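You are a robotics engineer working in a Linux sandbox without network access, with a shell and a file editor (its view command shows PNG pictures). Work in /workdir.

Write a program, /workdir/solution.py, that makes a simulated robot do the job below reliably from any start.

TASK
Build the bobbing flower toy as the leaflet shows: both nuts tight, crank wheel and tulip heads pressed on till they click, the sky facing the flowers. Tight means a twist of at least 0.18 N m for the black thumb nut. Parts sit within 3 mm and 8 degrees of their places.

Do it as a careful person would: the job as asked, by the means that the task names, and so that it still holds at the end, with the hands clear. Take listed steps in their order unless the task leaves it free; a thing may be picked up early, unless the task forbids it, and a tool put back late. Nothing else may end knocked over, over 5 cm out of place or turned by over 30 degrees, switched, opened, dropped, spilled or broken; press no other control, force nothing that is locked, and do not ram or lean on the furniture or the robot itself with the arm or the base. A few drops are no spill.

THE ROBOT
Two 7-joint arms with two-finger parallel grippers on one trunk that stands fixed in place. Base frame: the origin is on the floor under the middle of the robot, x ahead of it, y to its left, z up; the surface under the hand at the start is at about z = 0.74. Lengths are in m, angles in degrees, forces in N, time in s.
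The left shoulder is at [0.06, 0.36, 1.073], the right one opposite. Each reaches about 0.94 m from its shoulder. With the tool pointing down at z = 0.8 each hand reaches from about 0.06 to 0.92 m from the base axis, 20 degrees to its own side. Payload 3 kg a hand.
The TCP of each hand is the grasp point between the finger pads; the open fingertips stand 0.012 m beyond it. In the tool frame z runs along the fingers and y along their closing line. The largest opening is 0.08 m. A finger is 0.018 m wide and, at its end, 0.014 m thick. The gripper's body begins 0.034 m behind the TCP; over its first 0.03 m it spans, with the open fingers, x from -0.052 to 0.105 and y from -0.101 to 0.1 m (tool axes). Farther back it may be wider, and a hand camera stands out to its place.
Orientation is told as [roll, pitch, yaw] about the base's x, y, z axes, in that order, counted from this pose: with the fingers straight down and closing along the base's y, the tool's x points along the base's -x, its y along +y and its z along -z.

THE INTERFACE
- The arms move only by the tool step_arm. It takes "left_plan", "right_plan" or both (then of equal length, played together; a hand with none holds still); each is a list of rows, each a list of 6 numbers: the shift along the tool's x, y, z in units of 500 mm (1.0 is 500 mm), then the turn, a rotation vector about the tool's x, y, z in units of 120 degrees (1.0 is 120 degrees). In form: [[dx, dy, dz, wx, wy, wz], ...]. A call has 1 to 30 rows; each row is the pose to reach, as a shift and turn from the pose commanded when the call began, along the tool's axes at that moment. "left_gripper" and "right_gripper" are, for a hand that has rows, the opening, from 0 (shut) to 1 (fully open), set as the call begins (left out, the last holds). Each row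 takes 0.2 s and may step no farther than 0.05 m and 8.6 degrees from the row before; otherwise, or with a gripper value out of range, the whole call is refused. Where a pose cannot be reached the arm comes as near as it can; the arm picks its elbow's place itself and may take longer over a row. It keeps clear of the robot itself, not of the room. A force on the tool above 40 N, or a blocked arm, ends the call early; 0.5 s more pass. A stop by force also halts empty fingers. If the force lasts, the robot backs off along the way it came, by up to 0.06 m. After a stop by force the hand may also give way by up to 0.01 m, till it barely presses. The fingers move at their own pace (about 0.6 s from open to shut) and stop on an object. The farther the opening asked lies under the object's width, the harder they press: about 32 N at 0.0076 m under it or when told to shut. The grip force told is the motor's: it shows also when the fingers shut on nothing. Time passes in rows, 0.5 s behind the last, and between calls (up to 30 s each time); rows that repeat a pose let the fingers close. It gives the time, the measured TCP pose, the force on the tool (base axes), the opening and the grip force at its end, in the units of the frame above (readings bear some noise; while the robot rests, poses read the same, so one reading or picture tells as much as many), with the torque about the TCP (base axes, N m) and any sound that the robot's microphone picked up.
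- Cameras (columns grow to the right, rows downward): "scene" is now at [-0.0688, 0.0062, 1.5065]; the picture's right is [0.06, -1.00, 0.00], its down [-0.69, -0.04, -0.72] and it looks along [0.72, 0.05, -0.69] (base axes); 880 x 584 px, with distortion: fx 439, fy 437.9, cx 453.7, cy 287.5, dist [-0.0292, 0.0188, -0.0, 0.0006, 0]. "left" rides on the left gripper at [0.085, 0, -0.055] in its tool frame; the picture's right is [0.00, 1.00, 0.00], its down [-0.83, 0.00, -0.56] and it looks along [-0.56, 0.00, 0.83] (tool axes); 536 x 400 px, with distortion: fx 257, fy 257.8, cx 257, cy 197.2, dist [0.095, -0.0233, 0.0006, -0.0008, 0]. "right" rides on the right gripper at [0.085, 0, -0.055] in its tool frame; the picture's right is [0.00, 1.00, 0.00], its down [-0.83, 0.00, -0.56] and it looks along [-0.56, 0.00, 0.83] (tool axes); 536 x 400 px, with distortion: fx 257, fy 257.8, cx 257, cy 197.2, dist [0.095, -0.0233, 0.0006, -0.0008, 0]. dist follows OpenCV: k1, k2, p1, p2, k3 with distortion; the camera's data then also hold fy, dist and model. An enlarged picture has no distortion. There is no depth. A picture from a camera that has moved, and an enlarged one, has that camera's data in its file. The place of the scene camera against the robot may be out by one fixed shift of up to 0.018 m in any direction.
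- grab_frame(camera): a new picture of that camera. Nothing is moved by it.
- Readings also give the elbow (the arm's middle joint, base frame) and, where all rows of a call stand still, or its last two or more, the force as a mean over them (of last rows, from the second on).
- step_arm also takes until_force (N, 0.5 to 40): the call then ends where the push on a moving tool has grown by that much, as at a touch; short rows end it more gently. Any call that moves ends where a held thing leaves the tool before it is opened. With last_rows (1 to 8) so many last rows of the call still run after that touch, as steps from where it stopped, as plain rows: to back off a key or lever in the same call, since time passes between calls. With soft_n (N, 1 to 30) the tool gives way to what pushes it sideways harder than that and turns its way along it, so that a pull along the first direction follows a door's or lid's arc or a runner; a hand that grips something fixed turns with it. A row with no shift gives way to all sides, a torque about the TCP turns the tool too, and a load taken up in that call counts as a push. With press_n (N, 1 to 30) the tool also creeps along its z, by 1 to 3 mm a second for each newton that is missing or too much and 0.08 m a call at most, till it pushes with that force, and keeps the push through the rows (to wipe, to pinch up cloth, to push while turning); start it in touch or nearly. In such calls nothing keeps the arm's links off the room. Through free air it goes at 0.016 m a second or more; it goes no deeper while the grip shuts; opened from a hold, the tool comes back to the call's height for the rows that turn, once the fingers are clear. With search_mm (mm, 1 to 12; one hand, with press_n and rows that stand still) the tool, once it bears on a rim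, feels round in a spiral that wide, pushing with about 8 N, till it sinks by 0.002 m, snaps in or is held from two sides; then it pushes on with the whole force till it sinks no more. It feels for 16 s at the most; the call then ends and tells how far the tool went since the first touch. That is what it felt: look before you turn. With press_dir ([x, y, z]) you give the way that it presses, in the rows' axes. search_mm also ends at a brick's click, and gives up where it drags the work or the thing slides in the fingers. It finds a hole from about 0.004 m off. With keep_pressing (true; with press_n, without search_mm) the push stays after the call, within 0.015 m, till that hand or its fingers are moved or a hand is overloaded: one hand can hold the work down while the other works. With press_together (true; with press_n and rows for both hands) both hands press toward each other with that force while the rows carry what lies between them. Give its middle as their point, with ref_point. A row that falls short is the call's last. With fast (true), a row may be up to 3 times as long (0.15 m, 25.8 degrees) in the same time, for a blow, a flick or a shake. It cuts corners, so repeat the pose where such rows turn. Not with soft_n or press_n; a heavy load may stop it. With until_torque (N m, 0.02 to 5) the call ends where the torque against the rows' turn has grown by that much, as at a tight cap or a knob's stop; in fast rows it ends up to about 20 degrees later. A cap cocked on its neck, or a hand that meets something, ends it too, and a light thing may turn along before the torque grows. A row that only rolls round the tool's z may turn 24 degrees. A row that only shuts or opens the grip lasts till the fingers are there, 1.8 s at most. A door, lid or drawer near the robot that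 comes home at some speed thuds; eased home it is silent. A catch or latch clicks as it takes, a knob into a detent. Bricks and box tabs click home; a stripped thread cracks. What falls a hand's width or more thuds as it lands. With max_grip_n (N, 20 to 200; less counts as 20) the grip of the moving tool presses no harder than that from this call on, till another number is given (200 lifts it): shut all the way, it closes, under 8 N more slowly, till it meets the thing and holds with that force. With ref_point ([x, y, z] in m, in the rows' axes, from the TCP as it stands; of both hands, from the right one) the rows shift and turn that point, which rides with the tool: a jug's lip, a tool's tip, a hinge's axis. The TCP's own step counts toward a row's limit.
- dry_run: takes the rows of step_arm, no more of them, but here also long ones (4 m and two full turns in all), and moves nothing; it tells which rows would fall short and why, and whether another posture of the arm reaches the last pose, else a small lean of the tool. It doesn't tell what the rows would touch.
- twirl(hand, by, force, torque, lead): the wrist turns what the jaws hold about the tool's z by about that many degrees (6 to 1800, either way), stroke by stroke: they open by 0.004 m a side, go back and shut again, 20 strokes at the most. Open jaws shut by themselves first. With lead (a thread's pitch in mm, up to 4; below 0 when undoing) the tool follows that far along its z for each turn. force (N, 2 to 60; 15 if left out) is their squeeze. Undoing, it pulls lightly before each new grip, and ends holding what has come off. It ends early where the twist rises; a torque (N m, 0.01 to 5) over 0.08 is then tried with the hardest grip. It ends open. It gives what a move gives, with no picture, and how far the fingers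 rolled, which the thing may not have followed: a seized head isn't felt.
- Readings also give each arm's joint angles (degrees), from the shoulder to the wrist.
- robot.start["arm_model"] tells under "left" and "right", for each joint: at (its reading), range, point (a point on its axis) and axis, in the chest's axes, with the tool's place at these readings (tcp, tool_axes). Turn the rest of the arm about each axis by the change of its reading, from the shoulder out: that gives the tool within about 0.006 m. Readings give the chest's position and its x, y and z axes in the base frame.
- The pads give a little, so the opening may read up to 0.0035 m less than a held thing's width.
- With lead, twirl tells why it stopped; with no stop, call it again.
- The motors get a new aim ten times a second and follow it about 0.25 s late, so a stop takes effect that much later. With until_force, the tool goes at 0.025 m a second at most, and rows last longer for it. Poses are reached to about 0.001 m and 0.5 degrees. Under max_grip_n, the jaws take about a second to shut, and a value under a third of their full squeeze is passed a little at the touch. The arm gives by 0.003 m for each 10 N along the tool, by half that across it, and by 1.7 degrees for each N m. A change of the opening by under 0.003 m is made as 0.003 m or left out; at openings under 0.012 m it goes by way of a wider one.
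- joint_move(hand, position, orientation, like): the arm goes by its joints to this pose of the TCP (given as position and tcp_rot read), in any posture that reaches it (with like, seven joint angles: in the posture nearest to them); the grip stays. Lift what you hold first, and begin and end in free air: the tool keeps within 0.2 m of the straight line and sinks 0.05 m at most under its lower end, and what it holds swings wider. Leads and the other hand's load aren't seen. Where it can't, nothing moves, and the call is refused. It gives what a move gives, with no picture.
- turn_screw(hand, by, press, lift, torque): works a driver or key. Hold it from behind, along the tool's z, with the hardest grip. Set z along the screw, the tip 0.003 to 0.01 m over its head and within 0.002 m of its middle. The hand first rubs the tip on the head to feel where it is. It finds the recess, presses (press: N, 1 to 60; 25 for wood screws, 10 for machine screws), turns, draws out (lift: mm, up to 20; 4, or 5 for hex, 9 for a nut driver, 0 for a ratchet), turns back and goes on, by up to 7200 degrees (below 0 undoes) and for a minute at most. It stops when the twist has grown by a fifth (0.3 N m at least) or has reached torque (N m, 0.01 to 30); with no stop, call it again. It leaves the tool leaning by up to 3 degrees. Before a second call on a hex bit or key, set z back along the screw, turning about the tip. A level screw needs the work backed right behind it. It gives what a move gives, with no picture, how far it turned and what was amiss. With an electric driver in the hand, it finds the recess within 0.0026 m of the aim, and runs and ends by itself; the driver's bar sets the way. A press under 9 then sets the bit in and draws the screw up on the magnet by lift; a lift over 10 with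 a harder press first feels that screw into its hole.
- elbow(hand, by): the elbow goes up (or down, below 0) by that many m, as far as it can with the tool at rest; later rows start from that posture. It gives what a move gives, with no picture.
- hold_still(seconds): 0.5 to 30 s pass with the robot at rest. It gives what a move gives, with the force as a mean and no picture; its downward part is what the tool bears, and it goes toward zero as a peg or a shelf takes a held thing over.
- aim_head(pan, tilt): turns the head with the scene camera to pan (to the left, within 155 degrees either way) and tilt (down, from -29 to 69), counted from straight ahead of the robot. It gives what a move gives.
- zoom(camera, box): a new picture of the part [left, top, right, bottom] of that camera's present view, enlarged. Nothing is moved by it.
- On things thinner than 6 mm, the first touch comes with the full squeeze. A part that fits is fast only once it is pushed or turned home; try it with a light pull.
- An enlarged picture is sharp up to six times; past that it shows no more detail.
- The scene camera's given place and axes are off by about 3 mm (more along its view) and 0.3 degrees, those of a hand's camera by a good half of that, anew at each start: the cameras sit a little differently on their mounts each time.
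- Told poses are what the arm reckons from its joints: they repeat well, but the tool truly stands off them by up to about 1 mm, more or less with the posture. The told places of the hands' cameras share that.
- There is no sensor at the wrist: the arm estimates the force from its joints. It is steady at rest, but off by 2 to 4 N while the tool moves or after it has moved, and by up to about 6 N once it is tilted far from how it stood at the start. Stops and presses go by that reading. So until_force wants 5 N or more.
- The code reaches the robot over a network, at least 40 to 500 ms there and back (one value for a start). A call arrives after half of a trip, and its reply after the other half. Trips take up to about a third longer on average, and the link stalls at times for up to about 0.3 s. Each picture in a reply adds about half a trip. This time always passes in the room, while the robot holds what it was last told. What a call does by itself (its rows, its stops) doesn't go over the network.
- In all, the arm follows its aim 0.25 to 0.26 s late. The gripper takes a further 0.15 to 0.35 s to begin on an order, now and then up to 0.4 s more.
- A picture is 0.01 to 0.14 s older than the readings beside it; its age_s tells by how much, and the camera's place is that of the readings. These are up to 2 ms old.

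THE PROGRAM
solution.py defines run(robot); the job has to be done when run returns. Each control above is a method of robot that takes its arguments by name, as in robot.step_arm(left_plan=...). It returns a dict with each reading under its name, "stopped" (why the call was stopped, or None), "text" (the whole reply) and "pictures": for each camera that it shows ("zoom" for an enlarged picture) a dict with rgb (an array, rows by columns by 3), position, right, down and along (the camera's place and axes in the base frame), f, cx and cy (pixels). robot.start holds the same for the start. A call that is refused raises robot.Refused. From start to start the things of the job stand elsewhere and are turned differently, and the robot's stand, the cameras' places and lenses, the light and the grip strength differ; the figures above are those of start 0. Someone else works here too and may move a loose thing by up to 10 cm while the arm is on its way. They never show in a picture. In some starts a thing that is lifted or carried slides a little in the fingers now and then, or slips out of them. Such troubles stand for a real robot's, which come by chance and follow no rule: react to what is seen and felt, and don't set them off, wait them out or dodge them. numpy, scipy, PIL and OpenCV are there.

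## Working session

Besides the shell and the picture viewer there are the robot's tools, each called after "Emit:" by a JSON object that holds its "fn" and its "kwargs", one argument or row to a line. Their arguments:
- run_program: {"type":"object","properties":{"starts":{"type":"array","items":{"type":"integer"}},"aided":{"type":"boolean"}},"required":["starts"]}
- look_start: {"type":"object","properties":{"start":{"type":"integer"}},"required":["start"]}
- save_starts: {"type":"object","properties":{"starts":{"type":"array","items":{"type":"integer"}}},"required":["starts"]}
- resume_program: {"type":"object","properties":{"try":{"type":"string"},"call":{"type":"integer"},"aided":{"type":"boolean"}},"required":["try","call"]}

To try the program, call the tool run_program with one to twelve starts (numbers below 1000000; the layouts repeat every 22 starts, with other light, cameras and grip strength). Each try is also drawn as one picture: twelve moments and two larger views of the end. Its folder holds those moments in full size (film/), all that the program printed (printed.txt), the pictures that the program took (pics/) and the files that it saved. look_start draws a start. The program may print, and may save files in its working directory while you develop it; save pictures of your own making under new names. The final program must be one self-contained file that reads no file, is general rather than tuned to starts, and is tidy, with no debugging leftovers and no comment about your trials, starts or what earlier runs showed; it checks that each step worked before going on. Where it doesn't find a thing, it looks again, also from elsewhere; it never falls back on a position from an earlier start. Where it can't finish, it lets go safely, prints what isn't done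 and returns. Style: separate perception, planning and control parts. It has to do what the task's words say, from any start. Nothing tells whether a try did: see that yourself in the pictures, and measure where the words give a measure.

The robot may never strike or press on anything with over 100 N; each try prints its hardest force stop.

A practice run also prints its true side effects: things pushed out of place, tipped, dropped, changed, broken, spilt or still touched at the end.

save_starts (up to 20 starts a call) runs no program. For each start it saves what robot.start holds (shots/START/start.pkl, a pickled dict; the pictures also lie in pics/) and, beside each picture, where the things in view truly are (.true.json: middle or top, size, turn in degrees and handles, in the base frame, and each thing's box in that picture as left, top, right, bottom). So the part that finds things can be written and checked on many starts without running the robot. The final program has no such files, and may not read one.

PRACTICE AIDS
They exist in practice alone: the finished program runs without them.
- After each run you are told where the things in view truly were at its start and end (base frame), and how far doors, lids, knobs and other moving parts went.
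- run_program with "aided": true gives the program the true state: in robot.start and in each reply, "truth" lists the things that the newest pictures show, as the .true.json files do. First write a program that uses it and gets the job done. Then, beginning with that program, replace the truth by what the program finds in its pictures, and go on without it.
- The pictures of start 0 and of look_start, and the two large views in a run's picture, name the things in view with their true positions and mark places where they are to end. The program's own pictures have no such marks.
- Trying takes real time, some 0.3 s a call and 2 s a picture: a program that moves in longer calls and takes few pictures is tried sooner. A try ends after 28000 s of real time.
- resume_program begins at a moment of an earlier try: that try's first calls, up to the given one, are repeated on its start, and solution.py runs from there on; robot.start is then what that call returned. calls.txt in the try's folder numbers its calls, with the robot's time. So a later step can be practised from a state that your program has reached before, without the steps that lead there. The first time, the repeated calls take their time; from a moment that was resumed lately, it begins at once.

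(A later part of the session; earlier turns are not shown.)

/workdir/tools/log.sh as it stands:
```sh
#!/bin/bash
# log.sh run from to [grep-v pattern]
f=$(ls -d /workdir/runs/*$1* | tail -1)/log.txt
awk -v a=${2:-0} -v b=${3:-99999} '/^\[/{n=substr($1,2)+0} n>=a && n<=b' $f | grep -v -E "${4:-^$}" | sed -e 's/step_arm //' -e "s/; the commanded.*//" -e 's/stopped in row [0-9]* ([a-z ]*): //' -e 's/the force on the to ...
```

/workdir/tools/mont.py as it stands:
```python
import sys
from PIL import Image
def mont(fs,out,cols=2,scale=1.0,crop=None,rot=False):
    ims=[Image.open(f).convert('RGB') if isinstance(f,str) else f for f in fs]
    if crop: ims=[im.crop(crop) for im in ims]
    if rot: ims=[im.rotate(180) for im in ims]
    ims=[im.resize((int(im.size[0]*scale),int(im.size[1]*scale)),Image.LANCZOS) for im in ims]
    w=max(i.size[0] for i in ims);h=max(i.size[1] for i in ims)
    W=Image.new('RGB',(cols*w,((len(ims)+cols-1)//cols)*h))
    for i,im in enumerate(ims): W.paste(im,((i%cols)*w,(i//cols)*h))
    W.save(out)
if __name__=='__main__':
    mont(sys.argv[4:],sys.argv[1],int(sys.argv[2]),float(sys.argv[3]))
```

```bash
cd /workdir && W=200 tools/log.sh 048_start212 618 796 "fit|withdraw" | grep -v "^\[.*step_arm.* 1 {" | head -150
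```

```text
[619] right 1 {} [ 879.8 -159.5 824.9] yaw -174 lean 45>7 F [0.1 2.3 0.8] o 56.0 
[620] right 7 {until_force: 8} [ 911. -156.4 793.6] yaw -174 lean 45>7 F [-0.6 1.8 -0.3] o 56.0 
[622] right 1 {right_gripper: 0.0} [ 911. -156.4 793.6] yaw -174 lean 45>7 F [-0.5 1.8 -0.3] o 32.3 
[623] right 6 {} [ 911. -156.8 829.3] yaw -174 lean 45>7 F [-0.3 3.5 1.2] o 32.3 
[623] carry
[624] right 30 {} [658.1 109.6 840.3] yaw -164 lean 45>17 F [0.1 1.9 1.3] o 32.3 (J, [33, 47, 3, 90, -93, 14, -75]) 
[625] right 3 {} [658.9 109.5 838.7] yaw -164 lean 45>17 F [-0.3 2.2 0.6] o 32.3 
[626] plan toadstool
[626] -> plan NONE 2.3s
[626] rescue toadstool
[626] lay_down right
[627] right 24 {} [564.2 -76. 919.4] yaw 95 lean 29>86 F [ 0. -0.3 1.7] o 32.3 (J, [-39, 31, 64, 131, -3, 22, -74]) 
[628] right 9 {} [560. -86.6 807.7] yaw 90 lean 30>90 F [ 2.4 -0.1 0.2] o 32.3 
[629] right 21 {until_force: 6} [560.4 -86.6 755.7] yaw 90 lean 30>90 F [1. 1.3 1.8] o 32.3 STOP touch
[630] right 1 {right_gripper: 0.679} [560.4 -86.7 755.7] yaw 90 lean 30>90 F [0.7 0.9 0.8] o 54.3 
[631] right 10 {} [ 560.1 -114.2 802.6] yaw 90 lean 30>90 F [-1.5 0.2 2. ] o 54.3 
[631] !! install no hand can bring the toadstool to its place as things stand
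[631] PRINT Trouble: no hand can bring the toadstool to its place as things stand.
[631] recover
[631] survey
[632] right 23 {right_gripper: 1.0} [ 409.9 -522.6 1001. ] yaw 29 lean 2>83 F [ 1.2 0.5 -0.5] o 80.0 (J, [-149, 39, 124, 151, -36, 59, -27]) 
[633] right 6 {} [ 400.3 -549.6 999.3] yaw 25 lean 0>-155 F [ 0.4 0.6 -1.7] o 80.0 
[634] joint_move right 0 {position: [0.4, -0.55, 1.0], orientation: [0.0, 0.0, 25.0], like: [-22, -25, -8, 152, -4, 53, -51]} [ 400.1 -550.4 1000.4] yaw 25 lean 0>-32 F [ 1.1 -0.1 -0.4] o 80.0 (J, [-1
[635] look_about
[636] right 18 {right_gripper: 1.0} [ 517.8 -249.2 1014.9] yaw 65 lean 16>-116 F [ 0.5 -0.4 -2.7] o 80.0 (J, [3, -3, 15, 130, -12, 65, -42]) 
[638] right 23 {right_gripper: 1.0} [ 687.7 -149.9 1057.1] yaw 140 lean 32>-40 F [0.3 0.5 0.5] o 80.0 (J, [8, 15, 17, 106, -43, 53, -90]) 
[640] right 28 {right_gripper: 1.0} [ 401. -550.6 1000.9] yaw 25 lean 0>0 F [ 0.2 -0.8 0.1] o 80.0 (J, [-21, -22, -8, 153, -4, 49, -51]) 
[641] left 23 {left_gripper: 1.0} [ 518.6 98.2 1015. ] yaw -65 lean 16>115 F [-0.3 -1.5 -2. ] o 80.0 (J, [-5, 10, 40, 115, -15, 72, -24]) 
[643] left 23 {left_gripper: 1.0} [ 687.2 -3.2 1057.6] yaw -140 lean 32>40 F [ 1.1 -0.3 -1.1] o 80.0 (J, [8, 34, 39, 83, -56, 73, -80]) 
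[645] left 18 {left_gripper: 1.0} [ 468.3 418.4 1058.5] yaw -52 lean 8>39 F [ 1.3 -1.5 -0.2] o 80.0 (J, [-26, -28, 18, 149, 6, 51, -65]) 
[646] left 11 {} [ 400.4 550.2 1000.3] yaw -25 lean 0>98 F [ 0. 0.4 -0.9] o 80.0 
[647] find_anyhow toadstool [ 0.6 -0.08] True [556.7 -75.9 752.7] (z-axis, array([-0.07, -0.94, 0.35])) 0s
[647] slide base
[647] install toadstool
[647] plan toadstool
[647] -> plan 
 pick right [556.1 -84.9 756.1] yaw 85 lean 17>89 open 56 back [ -0. -16. 53.] cost 0.0 in-part [ 0. 0. 34.]
 place right [682.8 116.7 780.2] yaw -163 lean 52>17 open 56 back [-42. -13. 33.] cost 1.0 in-part [ 0. -0. 34.] 0.4s
[647] take toadstool
[648] right 24 {right_gripper: 0.7} [ 557.3 -101.8 862.8] yaw 85 lean 17>88 F [ 2. -1.5 0.9] o 56.0 (J, [14, 20, 12, 130, 26, 26, -83]) 
[649] right 5 {} [ 555. -101. 808.1] yaw 85 lean 17>89 F [-0.2 2.2 0.9] o 56.0 
[651] right 1 {} [556.6 -98. 798.9] yaw 84 lean 18>88 F [0.1 1.3 0.8] o 56.0 
[652] right 7 {until_force: 8} [556.3 -84.9 755.7] yaw 84 lean 17>88 F [ 0.1 -1.1 1.1] o 56.0 
[654] right 1 {right_gripper: 0.0} [556.1 -85. 755.7] yaw 84 lean 17>86 F [ 0.5 -1.3 0.8] o 32.4 
[655] right 3 {} [556.3 -85. 770.4] yaw 84 lean 17>86 F [ 0. 0.3 -0.5] o 32.4 
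[655] carry
[656] right 24 {} [648. 90.9 835.7] yaw -174 lean 48>18 F [0.4 2.8 0.8] o 32.4 (J, [71, 56, -39, 106, -9, -16, -119]) 
[657] right 7 {} [656.1 108.3 835.3] yaw -163 lean 53>17 F [-1.1 1.5 -0.2] o 32.4 
[658] plan toadstool
[658] -> plan 
 pick held
 place right [683.3 116.5 784.1] yaw -170 lean 52>20 open 45 back [-41. -15. 34.] cost 1.3 in-part [ 0. 1. 33.] 0.4s
[658] carry
[659] right 9 {} [657.2 106.6 834.4] yaw -170 lean 52>20 F [-0.2 1.2 -0.7] o 32.4 
[661] right 6 {until_force: 8} [683.8 116.5 813.2] yaw -170 lean 52>20 F [-0.9 0.9 0.3] o 32.4 
[661] eyes_on right
[662] left 27 {left_gripper: 1.0} [719.9 255.1 849.2] yaw -105 lean 6>-106 F [ 0.3 -0.7 -0.2] o 80.0 (J, [-12, 40, 23, 99, -12, 46, -90]) 
[662] -> eyes_on [right, left] 3.8s
[662] measure right toadstool
[665] right 7 {until_force: 8} [681.9 117.9 799.7] yaw -168 lean 53>17 F [1. 2.7 1.4] o 32.4 
[665] measure right toadstool
[668] right 4 {until_force: 8} [681.2 118.7 799.5] yaw -168 lean 53>16 F [0.2 2.5 1.1] o 32.4 
[668] insert right toadstool
[669] right 13 {until_force: 7} [681.3 118.9 793.8] yaw -168 lean 53>16 F [-0.3 1.7 1.2] o 32.4 STOP touch
[670] right 5 {press_n: 9, , search_mm: 3} [682.8 114.8 780.5] yaw -168 lean 53>17 F [-0.5 3.2 1.1] o 32.3 STOP it sank and bears again, or is held from two sides
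[671] right 1 {right_gripper: 0.567} [682.9 114.8 780.5] yaw -168 lean 53>17 F [-0.3 3.3 1.2] o 45.3 
[672] right 10 {} [642. 100.1 813.9] yaw -168 lean 53>17 F [-0.3 1. -0.5] o 45.3 
[672] check toadstool
[675] left 27 {left_gripper: 1.0} [ 399.7 550.3 1000.2] yaw -25 lean 0>-25 F [ 0.9 -0.5 -0.8] o 80.0 (J, [-39, -22, 10, 153, 5, 49, -58]) 
[675] === checkpoint i17 call 675
[675] slide sky rack
[675] grips_on sky rack
[675] -> grips_on 
 pick left [817.2 459.9 791.1] yaw -43 lean 31>-43 open 35 back [-21. 19. 47.] cost 0.9 in-part [-65. -35. 51.]
 place left [766.6 451.4 791.2] yaw -27 lean 31>-27 open 35 back [-25. 13. 47.] cost 0.9 in-part [-65. -35. 51.] 0.3s
[676] right 28 {right_gripper: 1.0} [ 488.2 -312. 1024.5] yaw 86 lean 20>17 F [-0.2 1.5 -0.9] o 80.0 (J, [139, 35, -131, 154, 49, 39, -115]) 
[677] right 16 {} [ 400.5 -549.7 1001.1] yaw 25 lean 0>160 F [ 1.5 -0.2 0.2] o 80.0 (J, [103, 32, -132, 151, 28, 55, -76]) 
[678] joint_move right 0 {position: [0.4, -0.55, 1.0], orientation: [0.0, 0.0, 25.0], like: [-22, -25, -8, 152, -4, 53, -51]} [ 400.2 -550.3 1000. ] yaw 25 lean 0>-65 F [-0.9 0.4 -1.1] o 80.0 (J, [-18
[679] left 26 {left_gripper: 0.442} [796.3 480.1 837.6] yaw -43 lean 31>-44 F [ 0.1 -1.7 0.8] o 35.3 (J, [-28, 48, 20, 91, 26, 29, -81]) 
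[681] left 1 {} [797.3 474.5 829.7] yaw -43 lean 31>-44 F [ 0.3 -0.9 1.4] o 35.3 
[682] left 7 {until_force: 8} [814. 459.4 791.2] yaw -43 lean 31>-43 F [0. 0.1 1.1] o 35.3 
[684] left 1 {left_gripper: 0.0} [814. 459.4 791.3] yaw -43 lean 31>-43 F [ 0.2 -0.1 1.2] o 12.0 
[685] left 14 {} [766.8 451.9 791.2] yaw -26 lean 31>-26 F [3.4 0.8 1.7] o 12.0 
[686] left 1 {left_gripper: 0.442} [766.6 451.5 790.6] yaw -26 lean 31>-26 F [ 1.5 0.4 -0.8] o 35.0 
[687] left 10 {} [741.2 465.2 837.9] yaw -26 lean 31>-26 F [ 0.9 1. -0.1] o 35.0 
[688] slide base
[688] install fence
[688] plan fence
[688] -> plan 
 pick left [780. 321.4 789.9] yaw -142 lean 45>39 open 35 back [-30. -24. 39.] cost 1.1 in-part [66. -9. 42.]
 place left [673.9 -64. 788.1] yaw -146 lean 45>35 open 26 back [-32. -22. 39.] cost 2.6 in-part [66. -9. 42.] 0.8s
[688] take fence
[689] left 22 {left_gripper: 0.442} [749.6 312.4 838.3] yaw -131 lean 42>35 F [ 1. -0.8 -0.2] o 35.0 (J, [50, 52, -47, 114, -7, 1, -100]) 
[690] left 7 {} [749.6 296.2 828.6] yaw -142 lean 46>39 F [-0.2 0.7 -0.2] o 35.0 
[692] left 1 {} [756.8 303. 821.3] yaw -141 lean 45>38 F [0.7 0.8 0.7] o 35.0 
[693] left 7 {until_force: 8} [780.8 321.6 790.6] yaw -141 lean 45>38 F [ 1. 0.1 -0.8] o 35.0 
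[695] left 1 {left_gripper: 0.0} [780.9 322.5 790.8] yaw -141 lean 45>38 F [ 1. 0. -1.1] o 12.0 
[696] left 6 {} [780.5 322.1 825.2] yaw -141 lean 45>39 F [ 0.6 -0.2 -1.9] o 12.0 
[696] carry
[697] left 30 {} [653.3 -77.6 866.2] yaw -146 lean 45>34 F [-0.1 1. -1.9] o 12.0 (J, [79, 58, -46, 88, -11, 40, -86]) 
[698] left 4 {} [653.8 -78. 834.3] yaw -146 lean 45>35 F [-0.4 -0.9 0.6] o 12.0 
[700] left 6 {until_force: 8} [673.7 -64.2 810.4] yaw -145 lean 44>35 F [ 0. -0.2 -0.5] o 12.0 
[700] eyes_on left
[701] right 24 {right_gripper: 1.0} [ 681.4 -299.8 864.4] yaw 90 lean 18>90 F [ 0.1 0.7 -0.2] o 80.0 (J, [1, 29, 2, 110, 26, 43, -107]) 
[701] -> eyes_on [left, right] 3.7s
[701] measure left fence
[703] !! measure the base isnt where it was
[703] !! install the base isnt where it was
[703] PRINT Trouble: the base isnt where it was.
[703] recover
[704] left 9 {until_force: 15} [674.2 -64.4 832.1] yaw -145 lean 44>35 F [1.4 0.8 0.6] o 12.0 
[704] survey
[705] left 23 {} [482.8 362.6 999.8] yaw -61 lean 14>35 F [-0.2 -0.7 -0.3] o 12.0 (J, [138, 29, -133, 155, 21, 36, -74]) 
[706] left 12 {} [400.5 550.8 999.8] yaw -25 lean 0>-142 F [ 0. -2. -0.5] o 12.0 
[707] joint_move left 0 {position: [0.4, 0.55, 1.0], orientation: [0.0, 0.0, -25.0], like: [-22, -25, -8, 152, -4, 53, -51]} [400. 550.1 999.9] yaw -25 lean 0>0 F [-0.1 -1.9 1. ] o 12.0 (J, [-18, -22,
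[708] right 24 {right_gripper: 1.0} [ 399.9 -549.5 999.8] yaw 25 lean 0>115 F [-0.9 -0.4 0.7] o 80.0 (J, [-18, -22, -11, 153, -5, 49, -50]) 
[709] install fence
[709] plan fence
[709] -> plan 
 pick held
 place left [677.9 -64.7 788. ] yaw -144 lean 44>35 open 25 back [-31. -22. 39.] cost 2.4 in-part [66. -8. 42.] 0.2s
[709] carry
[710] left 18 {} [ 581.5 113.1 1000.1] yaw -108 lean 31>36 F [ 0.6 0.8 -0.7] o 12.0 (J, [6, 7, 25, 126, -46, 45, -44]) 
[711] left 17 {} [656.7 -78.7 834.9] yaw -144 lean 44>35 F [-0.4 -0.3 -0.7] o 12.0 (J, [29, 53, 21, 81, -73, 64, -59]) 
[713] left 6 {until_force: 8} [677.6 -65.4 809.7] yaw -144 lean 45>36 F [ 2.1 -0.9 -1.4] o 12.0 
[713] eyes_on left
[714] right 26 {right_gripper: 1.0} [ 762.8 -290.7 863.7] yaw 105 lean 18>104 F [ 1.5 -0.5 0.6] o 80.0 (J, [-1, 44, 4, 84, 18, 57, -113]) 
[714] -> eyes_on [left, right] 3.6s
[714] measure left fence
[716] !! measure the fence cant be made out in the fingers
[716] !! install the fence cant be made out in the fingers
[716] PRINT Trouble: the fence cant be made out in the fingers.
[716] recover
[717] left 9 {until_force: 15} [677.5 -65.4 832. ] yaw -144 lean 45>36 F [-0.1 -0.3 -0.9] o 12.0 
[717] survey
[718] left 23 {} [485.5 363.6 998.7] yaw -61 lean 13>35 F [ 1.1 -0.4 0.1] o 12.0 (J, [-6, -20, 7, 155, -9, 35, -53]) 
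[719] left 12 {} [ 400.1 550. 1000.1] yaw -25 lean 0>65 F [-0.7 -0.4 1. ] o 12.0 
[720] right 26 {right_gripper: 1.0} [ 401.3 -551.2 1000.5] yaw 25 lean 0>142 F [-0.6 -0.3 -0.2] o 80.0 (J, [-18, -22, -12, 153, -6, 50, -50]) 
[721] install fence
[721] plan fence
[721] -> plan 
 pick held
 place left [677.9 -64.7 788. ] yaw -144 lean 44>35 open 25 back [-31. -22. 39.] cost 2.4 in-part [66. -8. 42.] 0.1s
[721] carry
[722] left 18 {} [ 579. 113.2 1000.4] yaw -108 lean 31>35 F [-0.1 -0.6 0.9] o 11.9 (J, [4, 6, 27, 126, -46, 45, -44]) 
[723] left 17 {} [658.2 -78.7 833.9] yaw -144 lean 44>36 F [ 0.9 -1.7 -1.6] o 11.9 (J, [27, 54, 24, 80, -76, 66, -58]) 
[725] left 6 {until_force: 8} [678. -64.5 809.8] yaw -143 lean 45>36 F [-1.1 -1. -0.2] o 11.9 
[725] eyes_on left
[726] right 26 {right_gripper: 1.0} [ 762.6 -290.1 863.9] yaw 105 lean 18>105 F [ 1.8 -0.1 0. ] o 80.0 (J, [0, 44, 3, 84, 18, 58, -113]) 
[726] -> eyes_on [left, right] 3.2s
```

```bash
cd /workdir && for f in $(grep -l "left the tool" runs/0[3-9]*/log.txt); do echo "== $f"; grep -B3 -m3 "STOP the held thing left the tool" $f | grep -E "step_arm|carry" | sed -e 's/step_arm //' -e "s/('J'.*)//" -e 's/  */ /g' | cut -c1-150; grep -m3 "PRINT.*slipped" $f; done; W=200 tools/log.sh 048_start212 726 796 "withdraw|step_arm|grp|leaflet" | awk 'NR<=14 || /fence s/' | head -40
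```

```text
== runs/035_start0/log.txt
== runs/040_start0/log.txt
== runs/042_start204/log.txt
[24 39s] PRINT Trouble: the wall slipped out of the fingers.
== runs/045_start209/log.txt
[57 148s] PRINT Trouble: the wall slipped out of the fingers.
== runs/048_start204/log.txt
[589 1058s] PRINT Trouble: the fence slipped out of the fingers.
== runs/048_start209/log.txt
[478 848s] PRINT Trouble: the red tulip slipped out of the fingers.
[726] -> eyes_on [left, right] 3.2s
[726] measure left fence
[728] fit [727, 728] fence s0.32 n122 d[ 0.3 -0.3 -0.2 -0.6 -0.7 1.4] {right: [-0.8, -0.2, -0.0]}
[728] fit [727, 728] fence s0.38 n120 d[ 1. -0.2 -1. -0.8 -1.3 1.1] {right: [-1.0, -0.1, 0.8]}
[728] fit [727, 728] fence s0.16 n141 d[-2.7 -0.3 -1.8 -0.5 2.5 1.1] {right: [-1.9, -0.2, 1.2]}
[728] fit [727, 728] fence s0.09 n14 d[-0.5 -0.6 -0.6 0.7 -1.1 0.7] {}
[728] fit [727, 728] fence s0.00 n0 d[0. 0. 0. 0. 0. 0.] {}
[728] fit [727, 728] fence s0.23 n99 d[ 1.4 -0.2 2. -0.4 -1.9 0.3] {right: [1.3, 0.3, -0.0]}
[728] fit [727, 728] fence s0.22 n91 d[ 2.9 0.5 0.8 0.6 -2.4 -0.7] {right: [-1.4, -1.0, -1.5]}
[728] fit [727, 728] fence s0.21 n119 d[ 3.5 0.3 -1.8 0.2 -6.8 1.7] {right: [-2.0, -1.0, -1.4]}
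[728] fit [727, 728] fence s0.08 n111 d[ 1. 0.1 -0.9 -0.3 -0.7 -0.6] {right: [-0.4, -0.6, -0.9]}
[728] fit [727, 728] fence s0.10 n113 d[-0. -1.4 0.6 -1.5 1.5 0.5] {right: [-3.1, -0.5, 1.6]}
[728] fit [727, 728] fence s0.19 n109 d[-2.5 0.3 0.4 -1.4 5.3 0.4] {right: [1.3, 0.5, 0.2]}
[728] fit [727, 728] fence s0.40 n121 d[ 1.9 -0.2 -1.7 -1.2 3.8 0.2] {right: [1.0, 0.8, 1.5]}
[728] fit [727, 728] fence s0.31 n118 d[ 1.1 -0.2 -1.1 -0.8 -7.8 1. ] {right: [-0.9, -0.3, 0.1]}
[728] fit [727, 728] fence s0.09 n139 d[-1.1 -1.1 -0.6 -0.7 -3.3 1.6] {right: [-0.6, 0.1, 0.9]}
[728] fit [727, 728] fence s0.08 n135 d[ 0.9 0.1 -2.9 -1. -2.7 1.2] {right: [0.1, 0.2, 0.5]}
[728] fit [727, 728] fence s0.08 n149 d[-0.2 0.6 0.3 0.1 -1.3 0.2] {}
[736] fit [736] fence s0.91 n124 d[ 0.2 -0.3 -0. -1.4 -0.5 1.3] {}
[740] fit [739, 740] fence s0.35 n117 d[ 0.1 -0.4 -0. -1.4 -0.6 1.6] {right: [2.1, 0.5, -0.3]}
[740] fit [739, 740] fence s0.29 n123 d[ 0.9 -0.3 -0.7 -1.7 -1.1 1.1] {right: [0.2, -0.4, -1.0]}
[740] fit [739, 740] fence s0.13 n26 d[ 0.5 -0.2 -1.3 -0.1 1.8 0.6] {right: [-1.4, -0.7, -0.8]}
[740] fit [739, 740] fence s0.00 n0 d[0. 0. 0. 0. 0. 0.] {}
[740] fit [739, 740] fence s0.17 n50 d[-1.2 -0.7 0.4 1.1 -0.8 0.1] {right: [-0.1, 0.2, 0.6]}
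[740] fit [739, 740] fence s0.23 n97 d[ 1.8 -0.1 2.8 -0. -1.7 0.8] {right: [0.2, -0.1, -0.5]}
[740] fit [739, 740] fence s0.24 n79 d[ 0. 0.1 1.5 1.2 -1.9 0.2] {right: [-0.0, 0.7, 1.0]}
[740] fit [739, 740] fence s0.15 n137 d[ 2.3 -0.3 -1.9 -0.5 -6.8 2.2] {right: [-2.9, -1.3, -1.3]}
[740] fit [739, 740] fence s0.09 n104 d[-2.1 -0.7 -0.2 -0.6 2. 0.3] {right: [0.6, 0.2, -0.1]}
[740] fit [739, 740] fence s0.08 n119 d[-0.2 -0.1 0.8 0.2 1.6 -0.2] {right: [0.2, 0.2, 0.4]}
[740] fit [739, 740] fence s0.11 n121 d[-0.5 -0.1 2. -1.1 -0.1 0.4] {right: [-0.2, -0.2, -0.3]}
[740] fit [739, 740] fence s0.42 n122 d[ 0.5 -0.4 -0.8 -1.3 4.7 1.6] {right: [3.3, 1.7, 2.3]}
[740] fit [739, 740] fence s0.28 n123 d[ 0.9 -0.3 -0.8 -1.2 -7.3 1.6] {right: [0.2, -0.4, -1.5]}
[740] fit [739, 740] fence s0.09 n137 d[-1.8 -0.5 1.5 -0.3 -5.7 -0.2] {right: [-0.5, -0.2, -0.0]}
[740] fit [739, 740] fence s0.08 n161 d[ 0.6 0.1 -1.8 -0.3 -3.4 0.8] {right: [1.4, 0.4, -0.1]}
[740] fit [739, 740] fence s0.08 n153 d[0.1 0.3 1.3 0. 0.8 0.2] {right: [-0.3, -0.2, -0.3]}
[748] fit [748] fence s0.59 n123 d[ 0.1 -0.3 0.2 -1.3 0.1 1. ] {}
[748] fit [748] fence s0.91 n121 d[ 0.3 -0.5 -0.1 -2. -0.7 1.7] {}
[752] fit [751, 752] fence s0.30 n121 d[-0. -0.1 -0. -0. -0.1 0.2] {right: [-0.7, 0.4, 1.7]}
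[752] fit [751, 752] fence s0.33 n120 d[ 0.7 -0. -1. 0. -0.8 0.3] {right: [-1.1, -0.4, -0.3]}
[752] fit [751, 752] fence s0.32 n121 d[-1. 0. 0.7 -0. 2.3 0.2] {right: [0.4, -0.2, -1.1]}
```

```bash
cd /workdir && cat tools/ov.py; python tools/ov.py 048_start212 3 0.75 699 702 703 712 715 716; W=200 tools/log.sh 048_start212 699 703 "withdraw|step_arm" | head; W=200 tools/log.sh 048_start212 786 794 "fit"
```

```text
"usage: ov.py run cols scale n1 n2 a-b ..."
import sys,glob,os; sys.path.insert(0,'/workdir/tools')
from mont import mont
run=sorted(glob.glob(f'/workdir/runs/*{sys.argv[1]}*'))[-1]; fs=sorted(glob.glob(run+'/ov/*.jpg')); sel=[]
for a in sys.argv[4:]:
    lo,hi=(map(int,a.split('-')) if '-' in a else (int(a),int(a))); sel+=[f for f in fs if lo<=int(os.path.basename(f)[:4])<=hi]
from PIL import Image
ims=[Image.open(f).convert('RGB') for f in (sel or fs)]; ims=[i.resize((536,int(i.size[1]*536/i.size[0]))) if i.size[0]>600 and len(ims)>2 else i for i in ims]
mont(ims,'/workdir/pics/a.png',int(sys.argv[2]),float(sys.argv[3])); print(run,len(ims))
/workdir/runs/048_start212 6
[699] fit [699] fence s0.88 n98 d[ 0.4 -0.8 -0. -0.1 0.8 0.6] {}
[700] eyes_on left
[701] -> eyes_on [left, right] 3.7s
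[701] measure left fence
[703] fit [702, 703] fence s0.48 n118 d[ 0.2 -0.9 0.1 -0.3 1. 0.7] {right: [0.5, -0.2, -0.5]}
[703] fit [702, 703] fence s0.49 n122 d[ 0.2 -0.9 0.1 -0.3 1.1 0.7] {right: [-0.2, -0.1, -0.4]}
[703] fit [702, 703] fence s0.72 n118 d[-1.4 -0.9 1.9 -0.6 4.1 0.4] {right: [5.2, 0.0, 0.0]}
[703] fit [702, 703] fence s0.42 n120 d[ 2.5 -1. -2.3 -0.5 2.3 0.9] {right: [3.6, 0.2, 0.8]}
[703] fit [702, 703] fence s0.22 n103 d[ 0.8 0.1 -0.7 0.5 0.2 0.9] {right: [2.1, -0.1, -0.5]}
[703] fit [702, 703] fence s0.11 n140 d[-2.3 0.6 -1. -0.9 2.4 0.3] {right: [0.9, 0.0, 0.1]}
[786] right 26 {right_gripper: 1.0} [ 762.8 -290.7 863.9] yaw 105 lean 18>105 F [-0.1 0.4 0.7] o 80.0 (J, [2, 44, 1, 84, 20, 58, -115]) 
[786] -> eyes_on [left, right] 3.0s
[786] measure left fence
[788] !! measure the fence cant be made out in the fingers
[788] !! install the fence cant be made out in the fingers
[788] PRINT Trouble: the fence cant be made out in the fingers.
[788] recover
[789] left 9 {until_force: 15} [678.4 -65.5 831.7] yaw -139 lean 45>41 F [ 0.7 -0.9 -0.8] o 11.8 
[789] survey
[790] left 23 {} [ 482.2 361.4 1000.5] yaw -60 lean 14>42 F [ 0.8 -1.5 1.2] o 11.8 (J, [-18, -22, 21, 155, -3, 36, -55]) 
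[791] left 12 {} [400.2 549.9 999.4] yaw -25 lean 0>0 F [ 0.8 -2.8 -0.9] o 11.8 
[792] right 26 {right_gripper: 1.0} [ 399.6 -549.4 999.9] yaw 25 lean 0>70 F [ 0.7 1. -0.5] o 80.0 (J, [-14, -23, -16, 153, -8, 49, -48]) 
[793] install fence
[793] plan fence
[793] -> plan 
 pick held
 place left [678.5 -65.3 787.3] yaw -139 lean 45>41 open 19 back [-29. -26. 39.] cost 1.5 in-part [67. -8. 41.] 0.1s
[793] carry
[794] left 18 {} [ 580.6 110.2 1000.4] yaw -104 lean 32>41 F [ 1. -1.7 0.3] o 4.8 (J, [-16, 11, 50, 123, -52, 53, -38]) 
[794] !! carry the fence slipped out of the fingers
[794] !! install the fence slipped out of the fingers
[794] PRINT Trouble: the fence slipped out of the fingers.
[794] recover
[794] survey
```

View /workdir/pics/a.png

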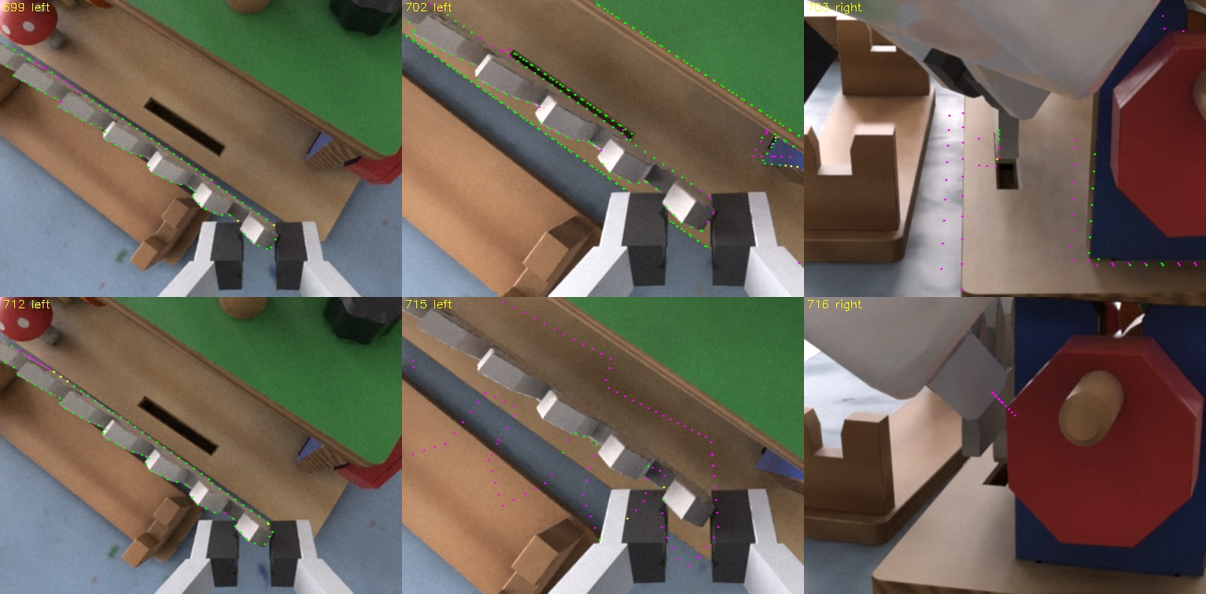

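```bash
cd /workdir && sed -n 58,357p src/30_vision.py
```

```text
    def chance(self, paint, rgb):
        level = np.clip(rgb, 0, 255).astype(np.int32) >> 2
        return self.table[paint, (level[..., 0] << 12) + (level[..., 1] << 6) + level[..., 2]]


class Camera:
    """A pinhole camera; its axes are the picture's right, its down and the way it looks."""

    def __init__(self, origin, axes, focal, middle, size):
        self.origin, self.axes, self.focal = np.array(origin, float), np.array(axes, float), float(focal)
        self.middle, self.size = np.array(middle, float), np.array(size)

    def project(self, points):
        local = (points - self.origin) @ self.axes.T
        depth = np.maximum(local[..., 2], 1e-3)
        return local[..., :2] * (self.focal / depth[..., None]) + self.middle, depth

    def shows(self, pixels, margin=3):
        return np.all((pixels > margin) & (pixels < self.size - 1 - margin), axis=-1)

    def rays(self, pixels):
        """Directions through the pixels, scaled to unit depth."""
        flat = (np.asarray(pixels, float) - self.middle) / self.focal
        return flat @ self.axes[:2] + self.axes[2]

    def box_around(self, points):
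        """The part of the picture to enlarge so that it shows these points."""
        pixels = np.clip(self.project(np.asarray(points))[0], 0, self.size)
        low, high = pixels.min(axis=0), pixels.max(axis=0)
        half = self.size / 2 * np.clip(((high - low + 8) / self.size).max(), 1 / 6, 0.99)
        middle = np.clip((low + high) / 2, half, self.size - half)
        return [int(round(edge)) for edge in (*(middle - half), *(middle + half))]


class View(Camera):
    """An enlarged picture, with how far its camera may be off (slack) and the hands as they stood in it."""

    def __init__(self, picture, name, camera, slack, hands, palette):
        self.rgb = cv2.GaussianBlur(np.asarray(picture["rgb"], np.float32), (0, 0), 0.7)
        super().__init__(camera.origin, camera.axes, picture["f"], (picture["cx"], picture["cy"]), self.rgb.shape[1::-1])
        self.name, self.slack, self.hands, self.palette = name, slack, hands, palette
        self._chances = {}

    def colours(self, pixels):
        return cv2.remap(self.rgb, pixels.astype(np.float32), None, cv2.INTER_LINEAR, borderMode=cv2.BORDER_REPLICATE)

    def chances(self, paint):
        if paint not in self._chances:
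            self._chances[paint] = self.palette.chance(paint, self.rgb)
        return self._chances[paint]


def cast(view, placed, pixels):
    """Depth, paint and owner of what each pixel would show of the placed shapes; -1 where it shows none."""
    depth, paint, owner = np.full(len(pixels), np.inf), np.full(len(pixels), -1), np.full(len(pixels), -1)
    rays = view.rays(pixels)
    for index, (shape, T) in enumerate(placed):
        eye, local = apply(inverse(T), view.origin), rays @ T[:3, :3]
        toward = shape.middle - eye
        along = unit(local) @ toward
        near = np.flatnonzero((toward @ toward - along ** 2 < shape.radius ** 2) & (along > -shape.radius))
        faces = np.flatnonzero(((shape.centre - eye) * shape.normal).sum(axis=1) < -1e-9)
        if not len(near) or not len(faces):
            continue
        spokes = shape.quads[faces] - eye
        planes = np.cross(spokes, np.roll(spokes, -1, axis=1))
        inside = np.ones((len(near), len(faces)), bool)
        for k in range(4):
            inside &= local[near] @ planes[:, k].T <= 1e-15
        ray, face = np.nonzero(inside)
        ray, face = near[ray], faces[face]
        slope = np.minimum((local[ray] * shape.normal[face]).sum(axis=1), -1e-9)
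        far = ((shape.centre[face] - eye) * shape.normal[face]).sum(axis=1) / slope
        far = far + shape.inlay[face] * 0.0015 / slope
        order = np.argsort(-far)
        order = order[far[order] < depth[ray[order]]]
        depth[ray[order]], paint[ray[order]], owner[ray[order]] = far[order], shape.paint[face[order]], index
    return depth, paint, owner


class Outline:
    """Points on the visible paint borders of a shape, with their normals in the picture pointing away from it."""

    def __init__(self, view, shape, T, others=(), count=160):
        eye = apply(inverse(T), view.origin)
        front = np.append(((shape.centre - eye) * shape.normal).sum(axis=1) < 0, False)[shape.sides]
        paints = np.append(shape.paint, -1)[shape.sides]
        ends, depth = view.project(apply(T, shape.edges))
        border = (front[:, 0] != front[:, 1]) | (front[:, 0] & (paints[:, 0] != paints[:, 1]))
        length = np.linalg.norm(ends[:, 1] - ends[:, 0], axis=1) * (border & (depth.min(axis=1) > 0.01))
        total = np.cumsum(np.minimum(length, 3000))
        marks = np.arange(0.5, total[-1], 2.0)
        edge = np.searchsorted(total, marks)
        part = 1 - (total[edge] - marks) / np.minimum(length[edge], 3000)
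        points = shape.edges[edge, 0] + (shape.edges[edge, 1] - shape.edges[edge, 0]) * part[:, None]
        pixels, depth = view.project(apply(T, points))
        chosen = np.flatnonzero(view.shows(pixels, 5))
        chosen = chosen[::1 + len(chosen) // (2 * count)]
        edge, part, points, pixels, depth = (a[chosen] for a in (edge, part, points, pixels, depth))
        normal = unit(ends[edge, 1] - ends[edge, 0]) @ [[0, 1], [-1, 0]]
        probes = np.vstack([pixels - 0.4 * normal, pixels + 0.4 * normal])
        far, paint, owner = (a.reshape(2, -1) for a in cast(view, [(shape, T), *others], probes))
        inner = np.argmin(np.where(owner == 0, far, np.inf), axis=0)
        each = np.arange(len(edge))
        own, other = paint[inner, each], paint[1 - inner, each]
        good = (owner[inner, each] == 0) & (own != other) & (own != PLAIN) & (far.min(axis=0) > depth - 0.004)
        good &= np.where(owner[1 - inner, each] == 0, other != PLAIN, far[1 - inner, each] > depth - 0.001)
        self.edge, self.part, self.points = edge[good], part[good], points[good]
        self.pixels, self.depth = pixels[good], depth[good]
        self.normal = (normal * (1 - 2 * inner)[:, None])[good]
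        self.own, self.other = own[good], np.where(other == PLAIN, -1, other)[good]

    def match(self, view, reach):
        """How far along its normal each point's border lies in the picture, and how plain the evidence is."""
        if not len(self.points):
            return np.zeros(0), np.zeros(0)
        grain = np.median(self.depth) / view.focal
        stride = max(1.0, 0.0002 / grain)
        deep, span = int(np.clip(0.0013 / grain / stride, 3, 6)), int(np.clip(reach / grain / stride, 2, 60))
        offsets = np.arange(-span, span + 1)
        probes = stride * np.arange(-span - deep, span + deep + 1)
        rgb = view.colours(self.pixels[:, None] + probes[None, :, None] * self.normal[:, None])

        def beside(values, k):
            return values[:, deep + k:deep + k + len(offsets)]

        def fading(paint, way):
            """How much less of a paint lies that way; glossy things show their paint only some way in."""
            chance = view.palette.chance(paint[:, None], rgb)
            far, near, beyond = ((beside(chance, way * k) + beside(chance, way * (k + 1))) / 2 for k in (-deep, -3, 2))
            return np.maximum(near, 0.7 * far) - beyond

        leaving = fading(self.own, 1)
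        evidence = np.clip(np.where(self.other[:, None] < 0, leaving, 0.6 * leaving + 0.4 * fading(self.other, -1)), 0, 1)
        root = np.sqrt(rgb + 4)
        before, here, after = (np.linalg.norm(beside(root, k + 1) - beside(root, k - 1), axis=2) for k in (-1, 0, 1))
        peak = (here >= before) & (here >= after)
        score = peak * evidence * np.sqrt(here) * np.exp(-(offsets / (span + 1.0)) ** 2)
        best = (np.arange(len(score)), score.argmax(axis=1))
        fine = (after[best] - before[best]) / np.maximum(2 * (2 * here[best] - before[best] - after[best]), 1e-6)
        strength = peak[best] * np.clip(evidence[best] * 2, 0, 1) * np.clip(here[best] / 0.4, 0, 1)
        return stride * (offsets[best[1]] + np.clip(fine, -0.5, 0.5)), strength


class Guess:
    """A shape's pose as far as it is known: it may be off by these spreads (mm, degrees) in the given frame."""

    def __init__(self, shape, pose, frame, spread):
        self.shape, self.first, self.frame = shape, pose, frame
        self.spread = np.maximum(spread, 1e-3) * np.array([MM] * 3 + [np.pi / 180] * 3)
        self.change = np.zeros(6)
        self.support, self.points, self.camera_shifts = 0, 0, {}

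    @property
    def pose(self):
        return self.frame @ twist(self.change) @ inverse(self.frame) @ self.first


OUTLINE_BIAS = 0.0002   # by about so much an outline as a whole may look wider or narrower than it is


def fit(guesses, views, others=(), reach=0.004):
    """Moves the guesses till their outlines lie on the borders in the views; each camera may shift by its slack.

    Each guess gets the cameras' shifts and its support: the share of its outline that was found, as a geometric mean
    over the views."""
    cameras = sorted({view.name for view in views})
    slots = {camera: 6 * len(guesses) + 3 * k for k, camera in enumerate(cameras)}
    slack = {view.name: view.slack for view in views}
    spread = np.concatenate([guess.spread for guess in guesses] + [[slack[camera]] * 3 for camera in cameras])
    state = np.concatenate([guess.change for guess in guesses] + [np.zeros(3 * len(cameras))])
    origins = [view.origin for view in views]

    def take(state):
        for k, guess in enumerate(guesses):
            guess.change = state[6 * k:6 * k + 6]
        for view, origin in zip(views, origins):
            view.origin = origin + state[slots[view.name]:][:3]

    def sight(reach):
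        found = []
        for (k, guess), view in itertools.product(enumerate(guesses), views):
            rest = [(g.shape, g.pose) for g in guesses if g is not guess] + list(others) + view.hands
            outline = Outline(view, guess.shape, guess.pose, rest)
            offset, strength = outline.match(view, reach)
            if len(offset):
                found.append((k, view, outline, outline.pixels + offset[:, None] * outline.normal, strength))
        return found

    def misfit(k, view, outline, targets):
        """Distances (m) of the outline's points from their borders, their noise, and their derivatives."""
        guess = guesses[k]
        points = apply(guess.pose, outline.points)
        pixels, depth = view.project(points)
        across = outline.normal @ view.axes[:2]
        across -= np.outer(((pixels - view.middle) * outline.normal).sum(axis=1) / view.focal, view.axes[2])
        levers = points - apply(guess.frame, guess.change[:3])
        rates = np.zeros((len(points), len(state)))
        rates[:, 6 * k:6 * k + 3] = across @ guess.frame[:3, :3]
        rates[:, 6 * k + 3:6 * k + 6] = np.cross(levers, across) @ guess.frame[:3, :3]
        rates[:, slots[view.name]:slots[view.name] + 3] = -across
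        errors = ((pixels - targets) * outline.normal).sum(axis=1) * depth / view.focal
        return errors, np.hypot(0.5 * depth / view.focal, 0.00015), rates

    ladder = [reach]
    while ladder[-1] > 0.0012:
        ladder.append(ladder[-1] * 0.6)
    for rung in [reach] + ladder + [0.0008]:
        found = sight(rung)
        for narrowing in (0.6, 0.35, 0.2, 0.2):
            normal, pull = np.diag(spread ** -2.0), -state / spread ** 2
            for k, view, outline, targets, strength in found:
                errors, noise, rates = misfit(k, view, outline, targets)
                width = np.maximum(rung * narrowing, 1.5 * noise)
                weights = strength / (1 + (errors / width) ** 2) ** 2 / np.maximum(noise, width / 3) ** 2
                weights *= min(1.0, 50 / len(errors))
                common = weights / (weights.sum() + OUTLINE_BIAS ** -2)
                normal += rates.T @ ((rates - common @ rates) * weights[:, None])
                pull -= rates.T @ ((errors - common @ errors) * weights)
            state = state + np.linalg.solve(normal, pull)
            take(state)
    tally = np.zeros((len(guesses), 3))
    for k, view, outline, targets, strength in found:
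        errors, noise, _ = misfit(k, view, outline, targets)
        say, share = min(len(errors), 40), ((np.abs(errors) < 3 * noise) & (strength > 0.4)).mean()
        tally[k] += say * np.log(max(share, 0.08)), say, len(errors)
    for guess, (logs, say, count) in zip(guesses, tally):
        guess.support, guess.points = np.exp(logs / max(say, 1)) * min(say / 20, 1), int(count)
        guess.camera_shifts = {camera: state[slot:slot + 3] for camera, slot in slots.items()}
    for view, origin in zip(views, origins):
        view.origin = origin


def paint_map(view, paint, known, blur):
    """How much of a paint shows around each pixel, that of the known things aside."""
    free = np.ones(view.rgb.shape[:2], np.uint8)
    for other, T in known:
        pixels, depth = view.project(apply(T, other.quads[other.paint == paint]))
        for quad in pixels[depth.min(axis=1) > 0.01].round().astype(np.int32):
            cv2.fillConvexPoly(free, quad, 0)
    return cv2.GaussianBlur(view.chances(paint) * cv2.erode(free, None), (0, 0), max(blur, 0.6))


def patches(views, paint, points, known, size):
    """The middles of patches of a paint, about that large, that two of the views show at the same of these points."""
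    votes = []
    for view in views:
        pixels, depth = view.project(points)
        column, row = np.clip(pixels, 0, view.size - 1).astype(int).T
        votes.append(paint_map(view, paint, known, 0.003 * view.focal / np.median(depth))[row, column] * view.shows(pixels))
    votes = np.sort(votes, axis=0)
    votes = np.sqrt(votes[-1] * votes[-2]) + 0.5 * votes[:-2].sum(axis=0)
    while votes.max() > 0.2:
        near = np.linalg.norm(points - points[votes.argmax()], axis=1) < size
        yield np.average(points, axis=0, weights=votes * near * (votes > 0.5 * votes.max()))
        votes[near] = 0


def scan(view, shape, poses, offsets, blur, known=(), keep=4):
    """The likeliest distinct placements among the poses shifted by the offsets; known things are blanked out."""
    spread = blur * view.focal / np.median(view.project(apply(poses[0], shape.middle) + offsets)[1])
    maps = np.zeros((PLAIN + 1, *view.rgb.shape[:2]), np.float32)
    for paint in np.unique(shape.paint):
        maps[paint] = paint_map(view, paint, known, 0.5 * spread)
    outlines = [(T, Outline(view, shape, T, count=70)) for T in poses]
    outlines = [(T, outline) for T, outline in outlines if len(outline.points) >= 12]
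    if outlines and len(offsets) > 1000:
        chief = np.bincount(np.concatenate([outline.own for _, outline in outlines])).argmax()
        middle = np.vstack([apply(T, outline.points[outline.own == chief]) for T, outline in outlines]).mean(axis=0)
        side = 1 + int(shape.radius / blur * spread)
        pixels = view.project(middle + offsets)[0]
        column, row = np.clip(pixels, 0, view.size - 1).astype(int).T
        presence = cv2.blur(maps[chief], (side, side))[row, column] * view.shows(pixels, -side / 2)
        offsets = offsets[presence >= 0.25 * presence.max()]

    def scores(outline, T, offsets, which):
        pixels = view.project(apply(T, outline.points[which]) + offsets[:, None])[0]
        total = 0
        for side in (1, -1):
            probe = pixels - side * max(spread, 1.5) * outline.normal[which]
            column, row = np.moveaxis(np.clip(probe + 0.5, 0, view.size - 1).astype(int), -1, 0)
            total = total + side * maps[outline.own[which], row, column] * view.shows(pixels)
        return total.mean(axis=1)

    found = []
    for T, outline in outlines:
        rough = scores(outline, T, offsets, slice(None, None, 1 + len(outline.points) // 16))
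        likely = offsets[np.argsort(-rough)[:400]]
        fine = scores(outline, T, likely, slice(None))
        found += [(fine[k], shift(likely[k]) @ T) for k in np.argsort(-fine)[:40]]
    best = []
    for score, T in sorted(found, key=lambda item: -item[0]):
        corners = apply(T, shape.corners)
        if all(np.linalg.norm(corners[:, None] - apply(B, shape.corners), axis=2).min(axis=1).max()
               > max(4 * blur, 0.5 * shape.radius * (shape.radius < 0.04)) for _, B in best):
            best.append((score, T))
            if len(best) == keep:
                break
    return best
```

```bash
cd /workdir && W=190 tools/log.sh 048_start204 364 377 "withdraw" | tail -32; echo; W=190 tools/log.sh 048_start209 246 252 "fit" | head -20;  echo; W=190 tools/log.sh 048_start205 548 552 | tail -14
```

```text
[364] fit [364] leaf pair s0.97 n139 d[-2. 0.6 0.4 0.1 0.1 -1.7] {}
[365] right 1 {} [ 603.7 -305.4 800.3] yaw 106 lean 15>107 F [1.5 0.5 1.1] o 40.0 
[366] right 7 {until_force: 8} [ 601.5 -292.8 758.1] yaw 106 lean 15>107 F [-0.1 1.6 1.4] o 40.0 
[367] fit [367] leaf pair s0.66 n103 d[-0.1 0.1 0.3 0.1 0. -0. ] {}
[367] fit [367] leaf pair s0.65 n103 d[-0.1 -0. 0.3 0.1 0. 7. ] {}
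[367] fit [367] leaf pair s0.47 n92 d[ 3.5 -11. -0.2 0. -0. 1.3] {}
[368] right 4 {until_force: 8} [ 600.5 -293.9 758.1] yaw 106 lean 15>107 F [1.2 0.4 0.4] o 40.0 
[369] right 1 {right_gripper: 0.0} [ 599.8 -294.6 758.4] yaw 106 lean 15>105 F [1.5 0.9 1.3] o 17.3 
[370] right 3 {} [ 599.7 -294.9 773.3] yaw 106 lean 15>105 F [0.6 1. 0.1] o 17.3 
[370] carry
[371] right 30 {} [ 738.8 41.6 1027.8] yaw 12 lean 13>15 F [ 0.4 -0.2 -0.6] o 17.3 (J, [37, 41, -8, 68, 2, 58, 18]) 
[372] right 1 {} [ 736.9 42.8 1026.7] yaw 12 lean 13>16 F [ 0.7 1.6 -0.6] o 17.3 
[373] fit [373] leaf pair s0.99 n69 d[ 0.1 0.5 0.5 0.2 -1.4 6.1] {}
[374] right 6 {until_force: 8} [734.3 43.4 992.2] yaw 18 lean 12>15 F [1. 1.3 0.4] o 17.3 
[374] eyes_on right
[375] left 21 {left_gripper: 1.0} [ 621.6 238.4 1044. ] yaw -60 lean 18>-60 F [-0.8 -0.3 -0.9] o 80.0 (J, [-16, 1, 26, 125, 19, 44, -63]) 
[375] -> eyes_on [right, left] 2.5s
[375] measure right leaf pair
[377] fit [376, 377] leaf pair s0.96 n181 d[ 0.7 0.5 -0. 1.1 -0.3 7. ] {left: [1.5, 1.8, 1.1]}
[377] fit [376, 377] long stem s0.87 n202 d[ 0.7 1.6 0.9 -1.9 -0.1 -0. ] {left: [-0.7, -0.2, -0.4]}
[377] fit [376, 377] long stem s0.99 n235 d[ 0.6 2. 2. -1.9 -0.2 -0. ] {left: [-0.1, -0.2, 0.4]}
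[377] fit [376, 377] leaf pair s0.96 n181 d[ 0.2 0. -0.2 0.5 0.1 0.5] | long stem s0.99 n234 d[ 0. -0. -0.3 -0. -0. -0. ] {}
[377] !! install the leaf pair has slid in the fingers
[377] PRINT Trouble: the leaf pair has slid in the fingers.
[377] recover

[246] left 15 {} [565.4 -58.1 857.5] yaw -15 lean 18>-15 F [0.1 0.1 1.9] o 79.7 (J, [27, 31, 12, 114, -35, 22, 52]) 
[246] -> eyes_on [right, left] 7.0s
[246] measure right crank wheel
[249] right 4 {until_force: 8} [ 718.9 -117.6 803.7] yaw 87 lean 31>86 F [0. 0.3 0.2] o 47.9 
[249] steady left
[249] grips_on base left
[249] -> grips_on 
 pick left [728.5 41.1 837. ] yaw -93 lean 0>-138 open 78 back [ 0. 0. 55.] cost 0.0 in-part [ 0. 0. 98.]
 place left [728.5 41.1 837. ] yaw -93 lean 0>-138 open 78 back [ 0. 0. 55.] cost 0.0 in-part [ 0. 0. 98.] 0.5s
[250] left 30 {left_gripper: 0.971} [ 565.2 -57.6 1043.9] yaw -15 lean 18>-15 F [ 0.3 -0.2 0.6] o 79.7 (J, [21, 14, 21, 111, -19, 42, 38]) 
[250] TEXT left hand out of reach, approached as far as the arm can: row 7 (row 7: the arm would meet the other arm; short by 0.008 m and 0.0 degrees)
[251] !! steady was refused: row 1 steps farther than a row can; nothing moved
[251] !! install was refused: row 1 steps farther than a row can; nothing moved
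[251] PRINT Trouble: was refused: row 1 steps farther than a row can; nothing moved.
[251] recover
[252] right 9 {until_force: 15} [ 716.9 -140.9 802.8] yaw 87 lean 31>86 F [-0.1 0.5 -1.2] o 47.9 
[252] survey

[549] fit [549] grp s0.88 n258 d[-1. -2.2 0.4 -0. 0.1 -0.4] {}
[549] fit [549] toadstool s0.72 n110 d[ 0.2 0.6 0.2 -0.6 0.4 -0.3] {}
[550] right 1 {} [ 835.3 -208.6 825.8] yaw 67 lean 44>67 F [-2.9 0.7 0.5] o 55.8 
[551] right 7 {until_force: 8} [ 847.7 -178.7 794.7] yaw 67 lean 44>67 F [-3.6 0.7 0.7] o 55.8 
[552] fit [552] grp s0.32 n158 d[-0.5 0.1 0.4 0. -0. -0.7] {}
[552] fit [552] grp s0.30 n132 d[ 3. 1.4 0.4 0.1 -0. 0.7] {}
[552] fit [552] grp s0.37 n159 d[ 3.9 4.9 0.4 0. -0. 1.7] {}
[552] fit [552] grp s0.29 n133 d[ 3.3 6.5 0.4 0.1 -0. -1.1] {}
[552] fit [552] grp s0.35 n161 d[11.6 3.9 0.1 0. 0. 11.2] {}
[552] !! take the stem rack isnt where it was
[552] !! install the stem rack isnt where it was
[552] PRINT Trouble: the stem rack isnt where it was.
[552] recover
[552] withdraw right
```

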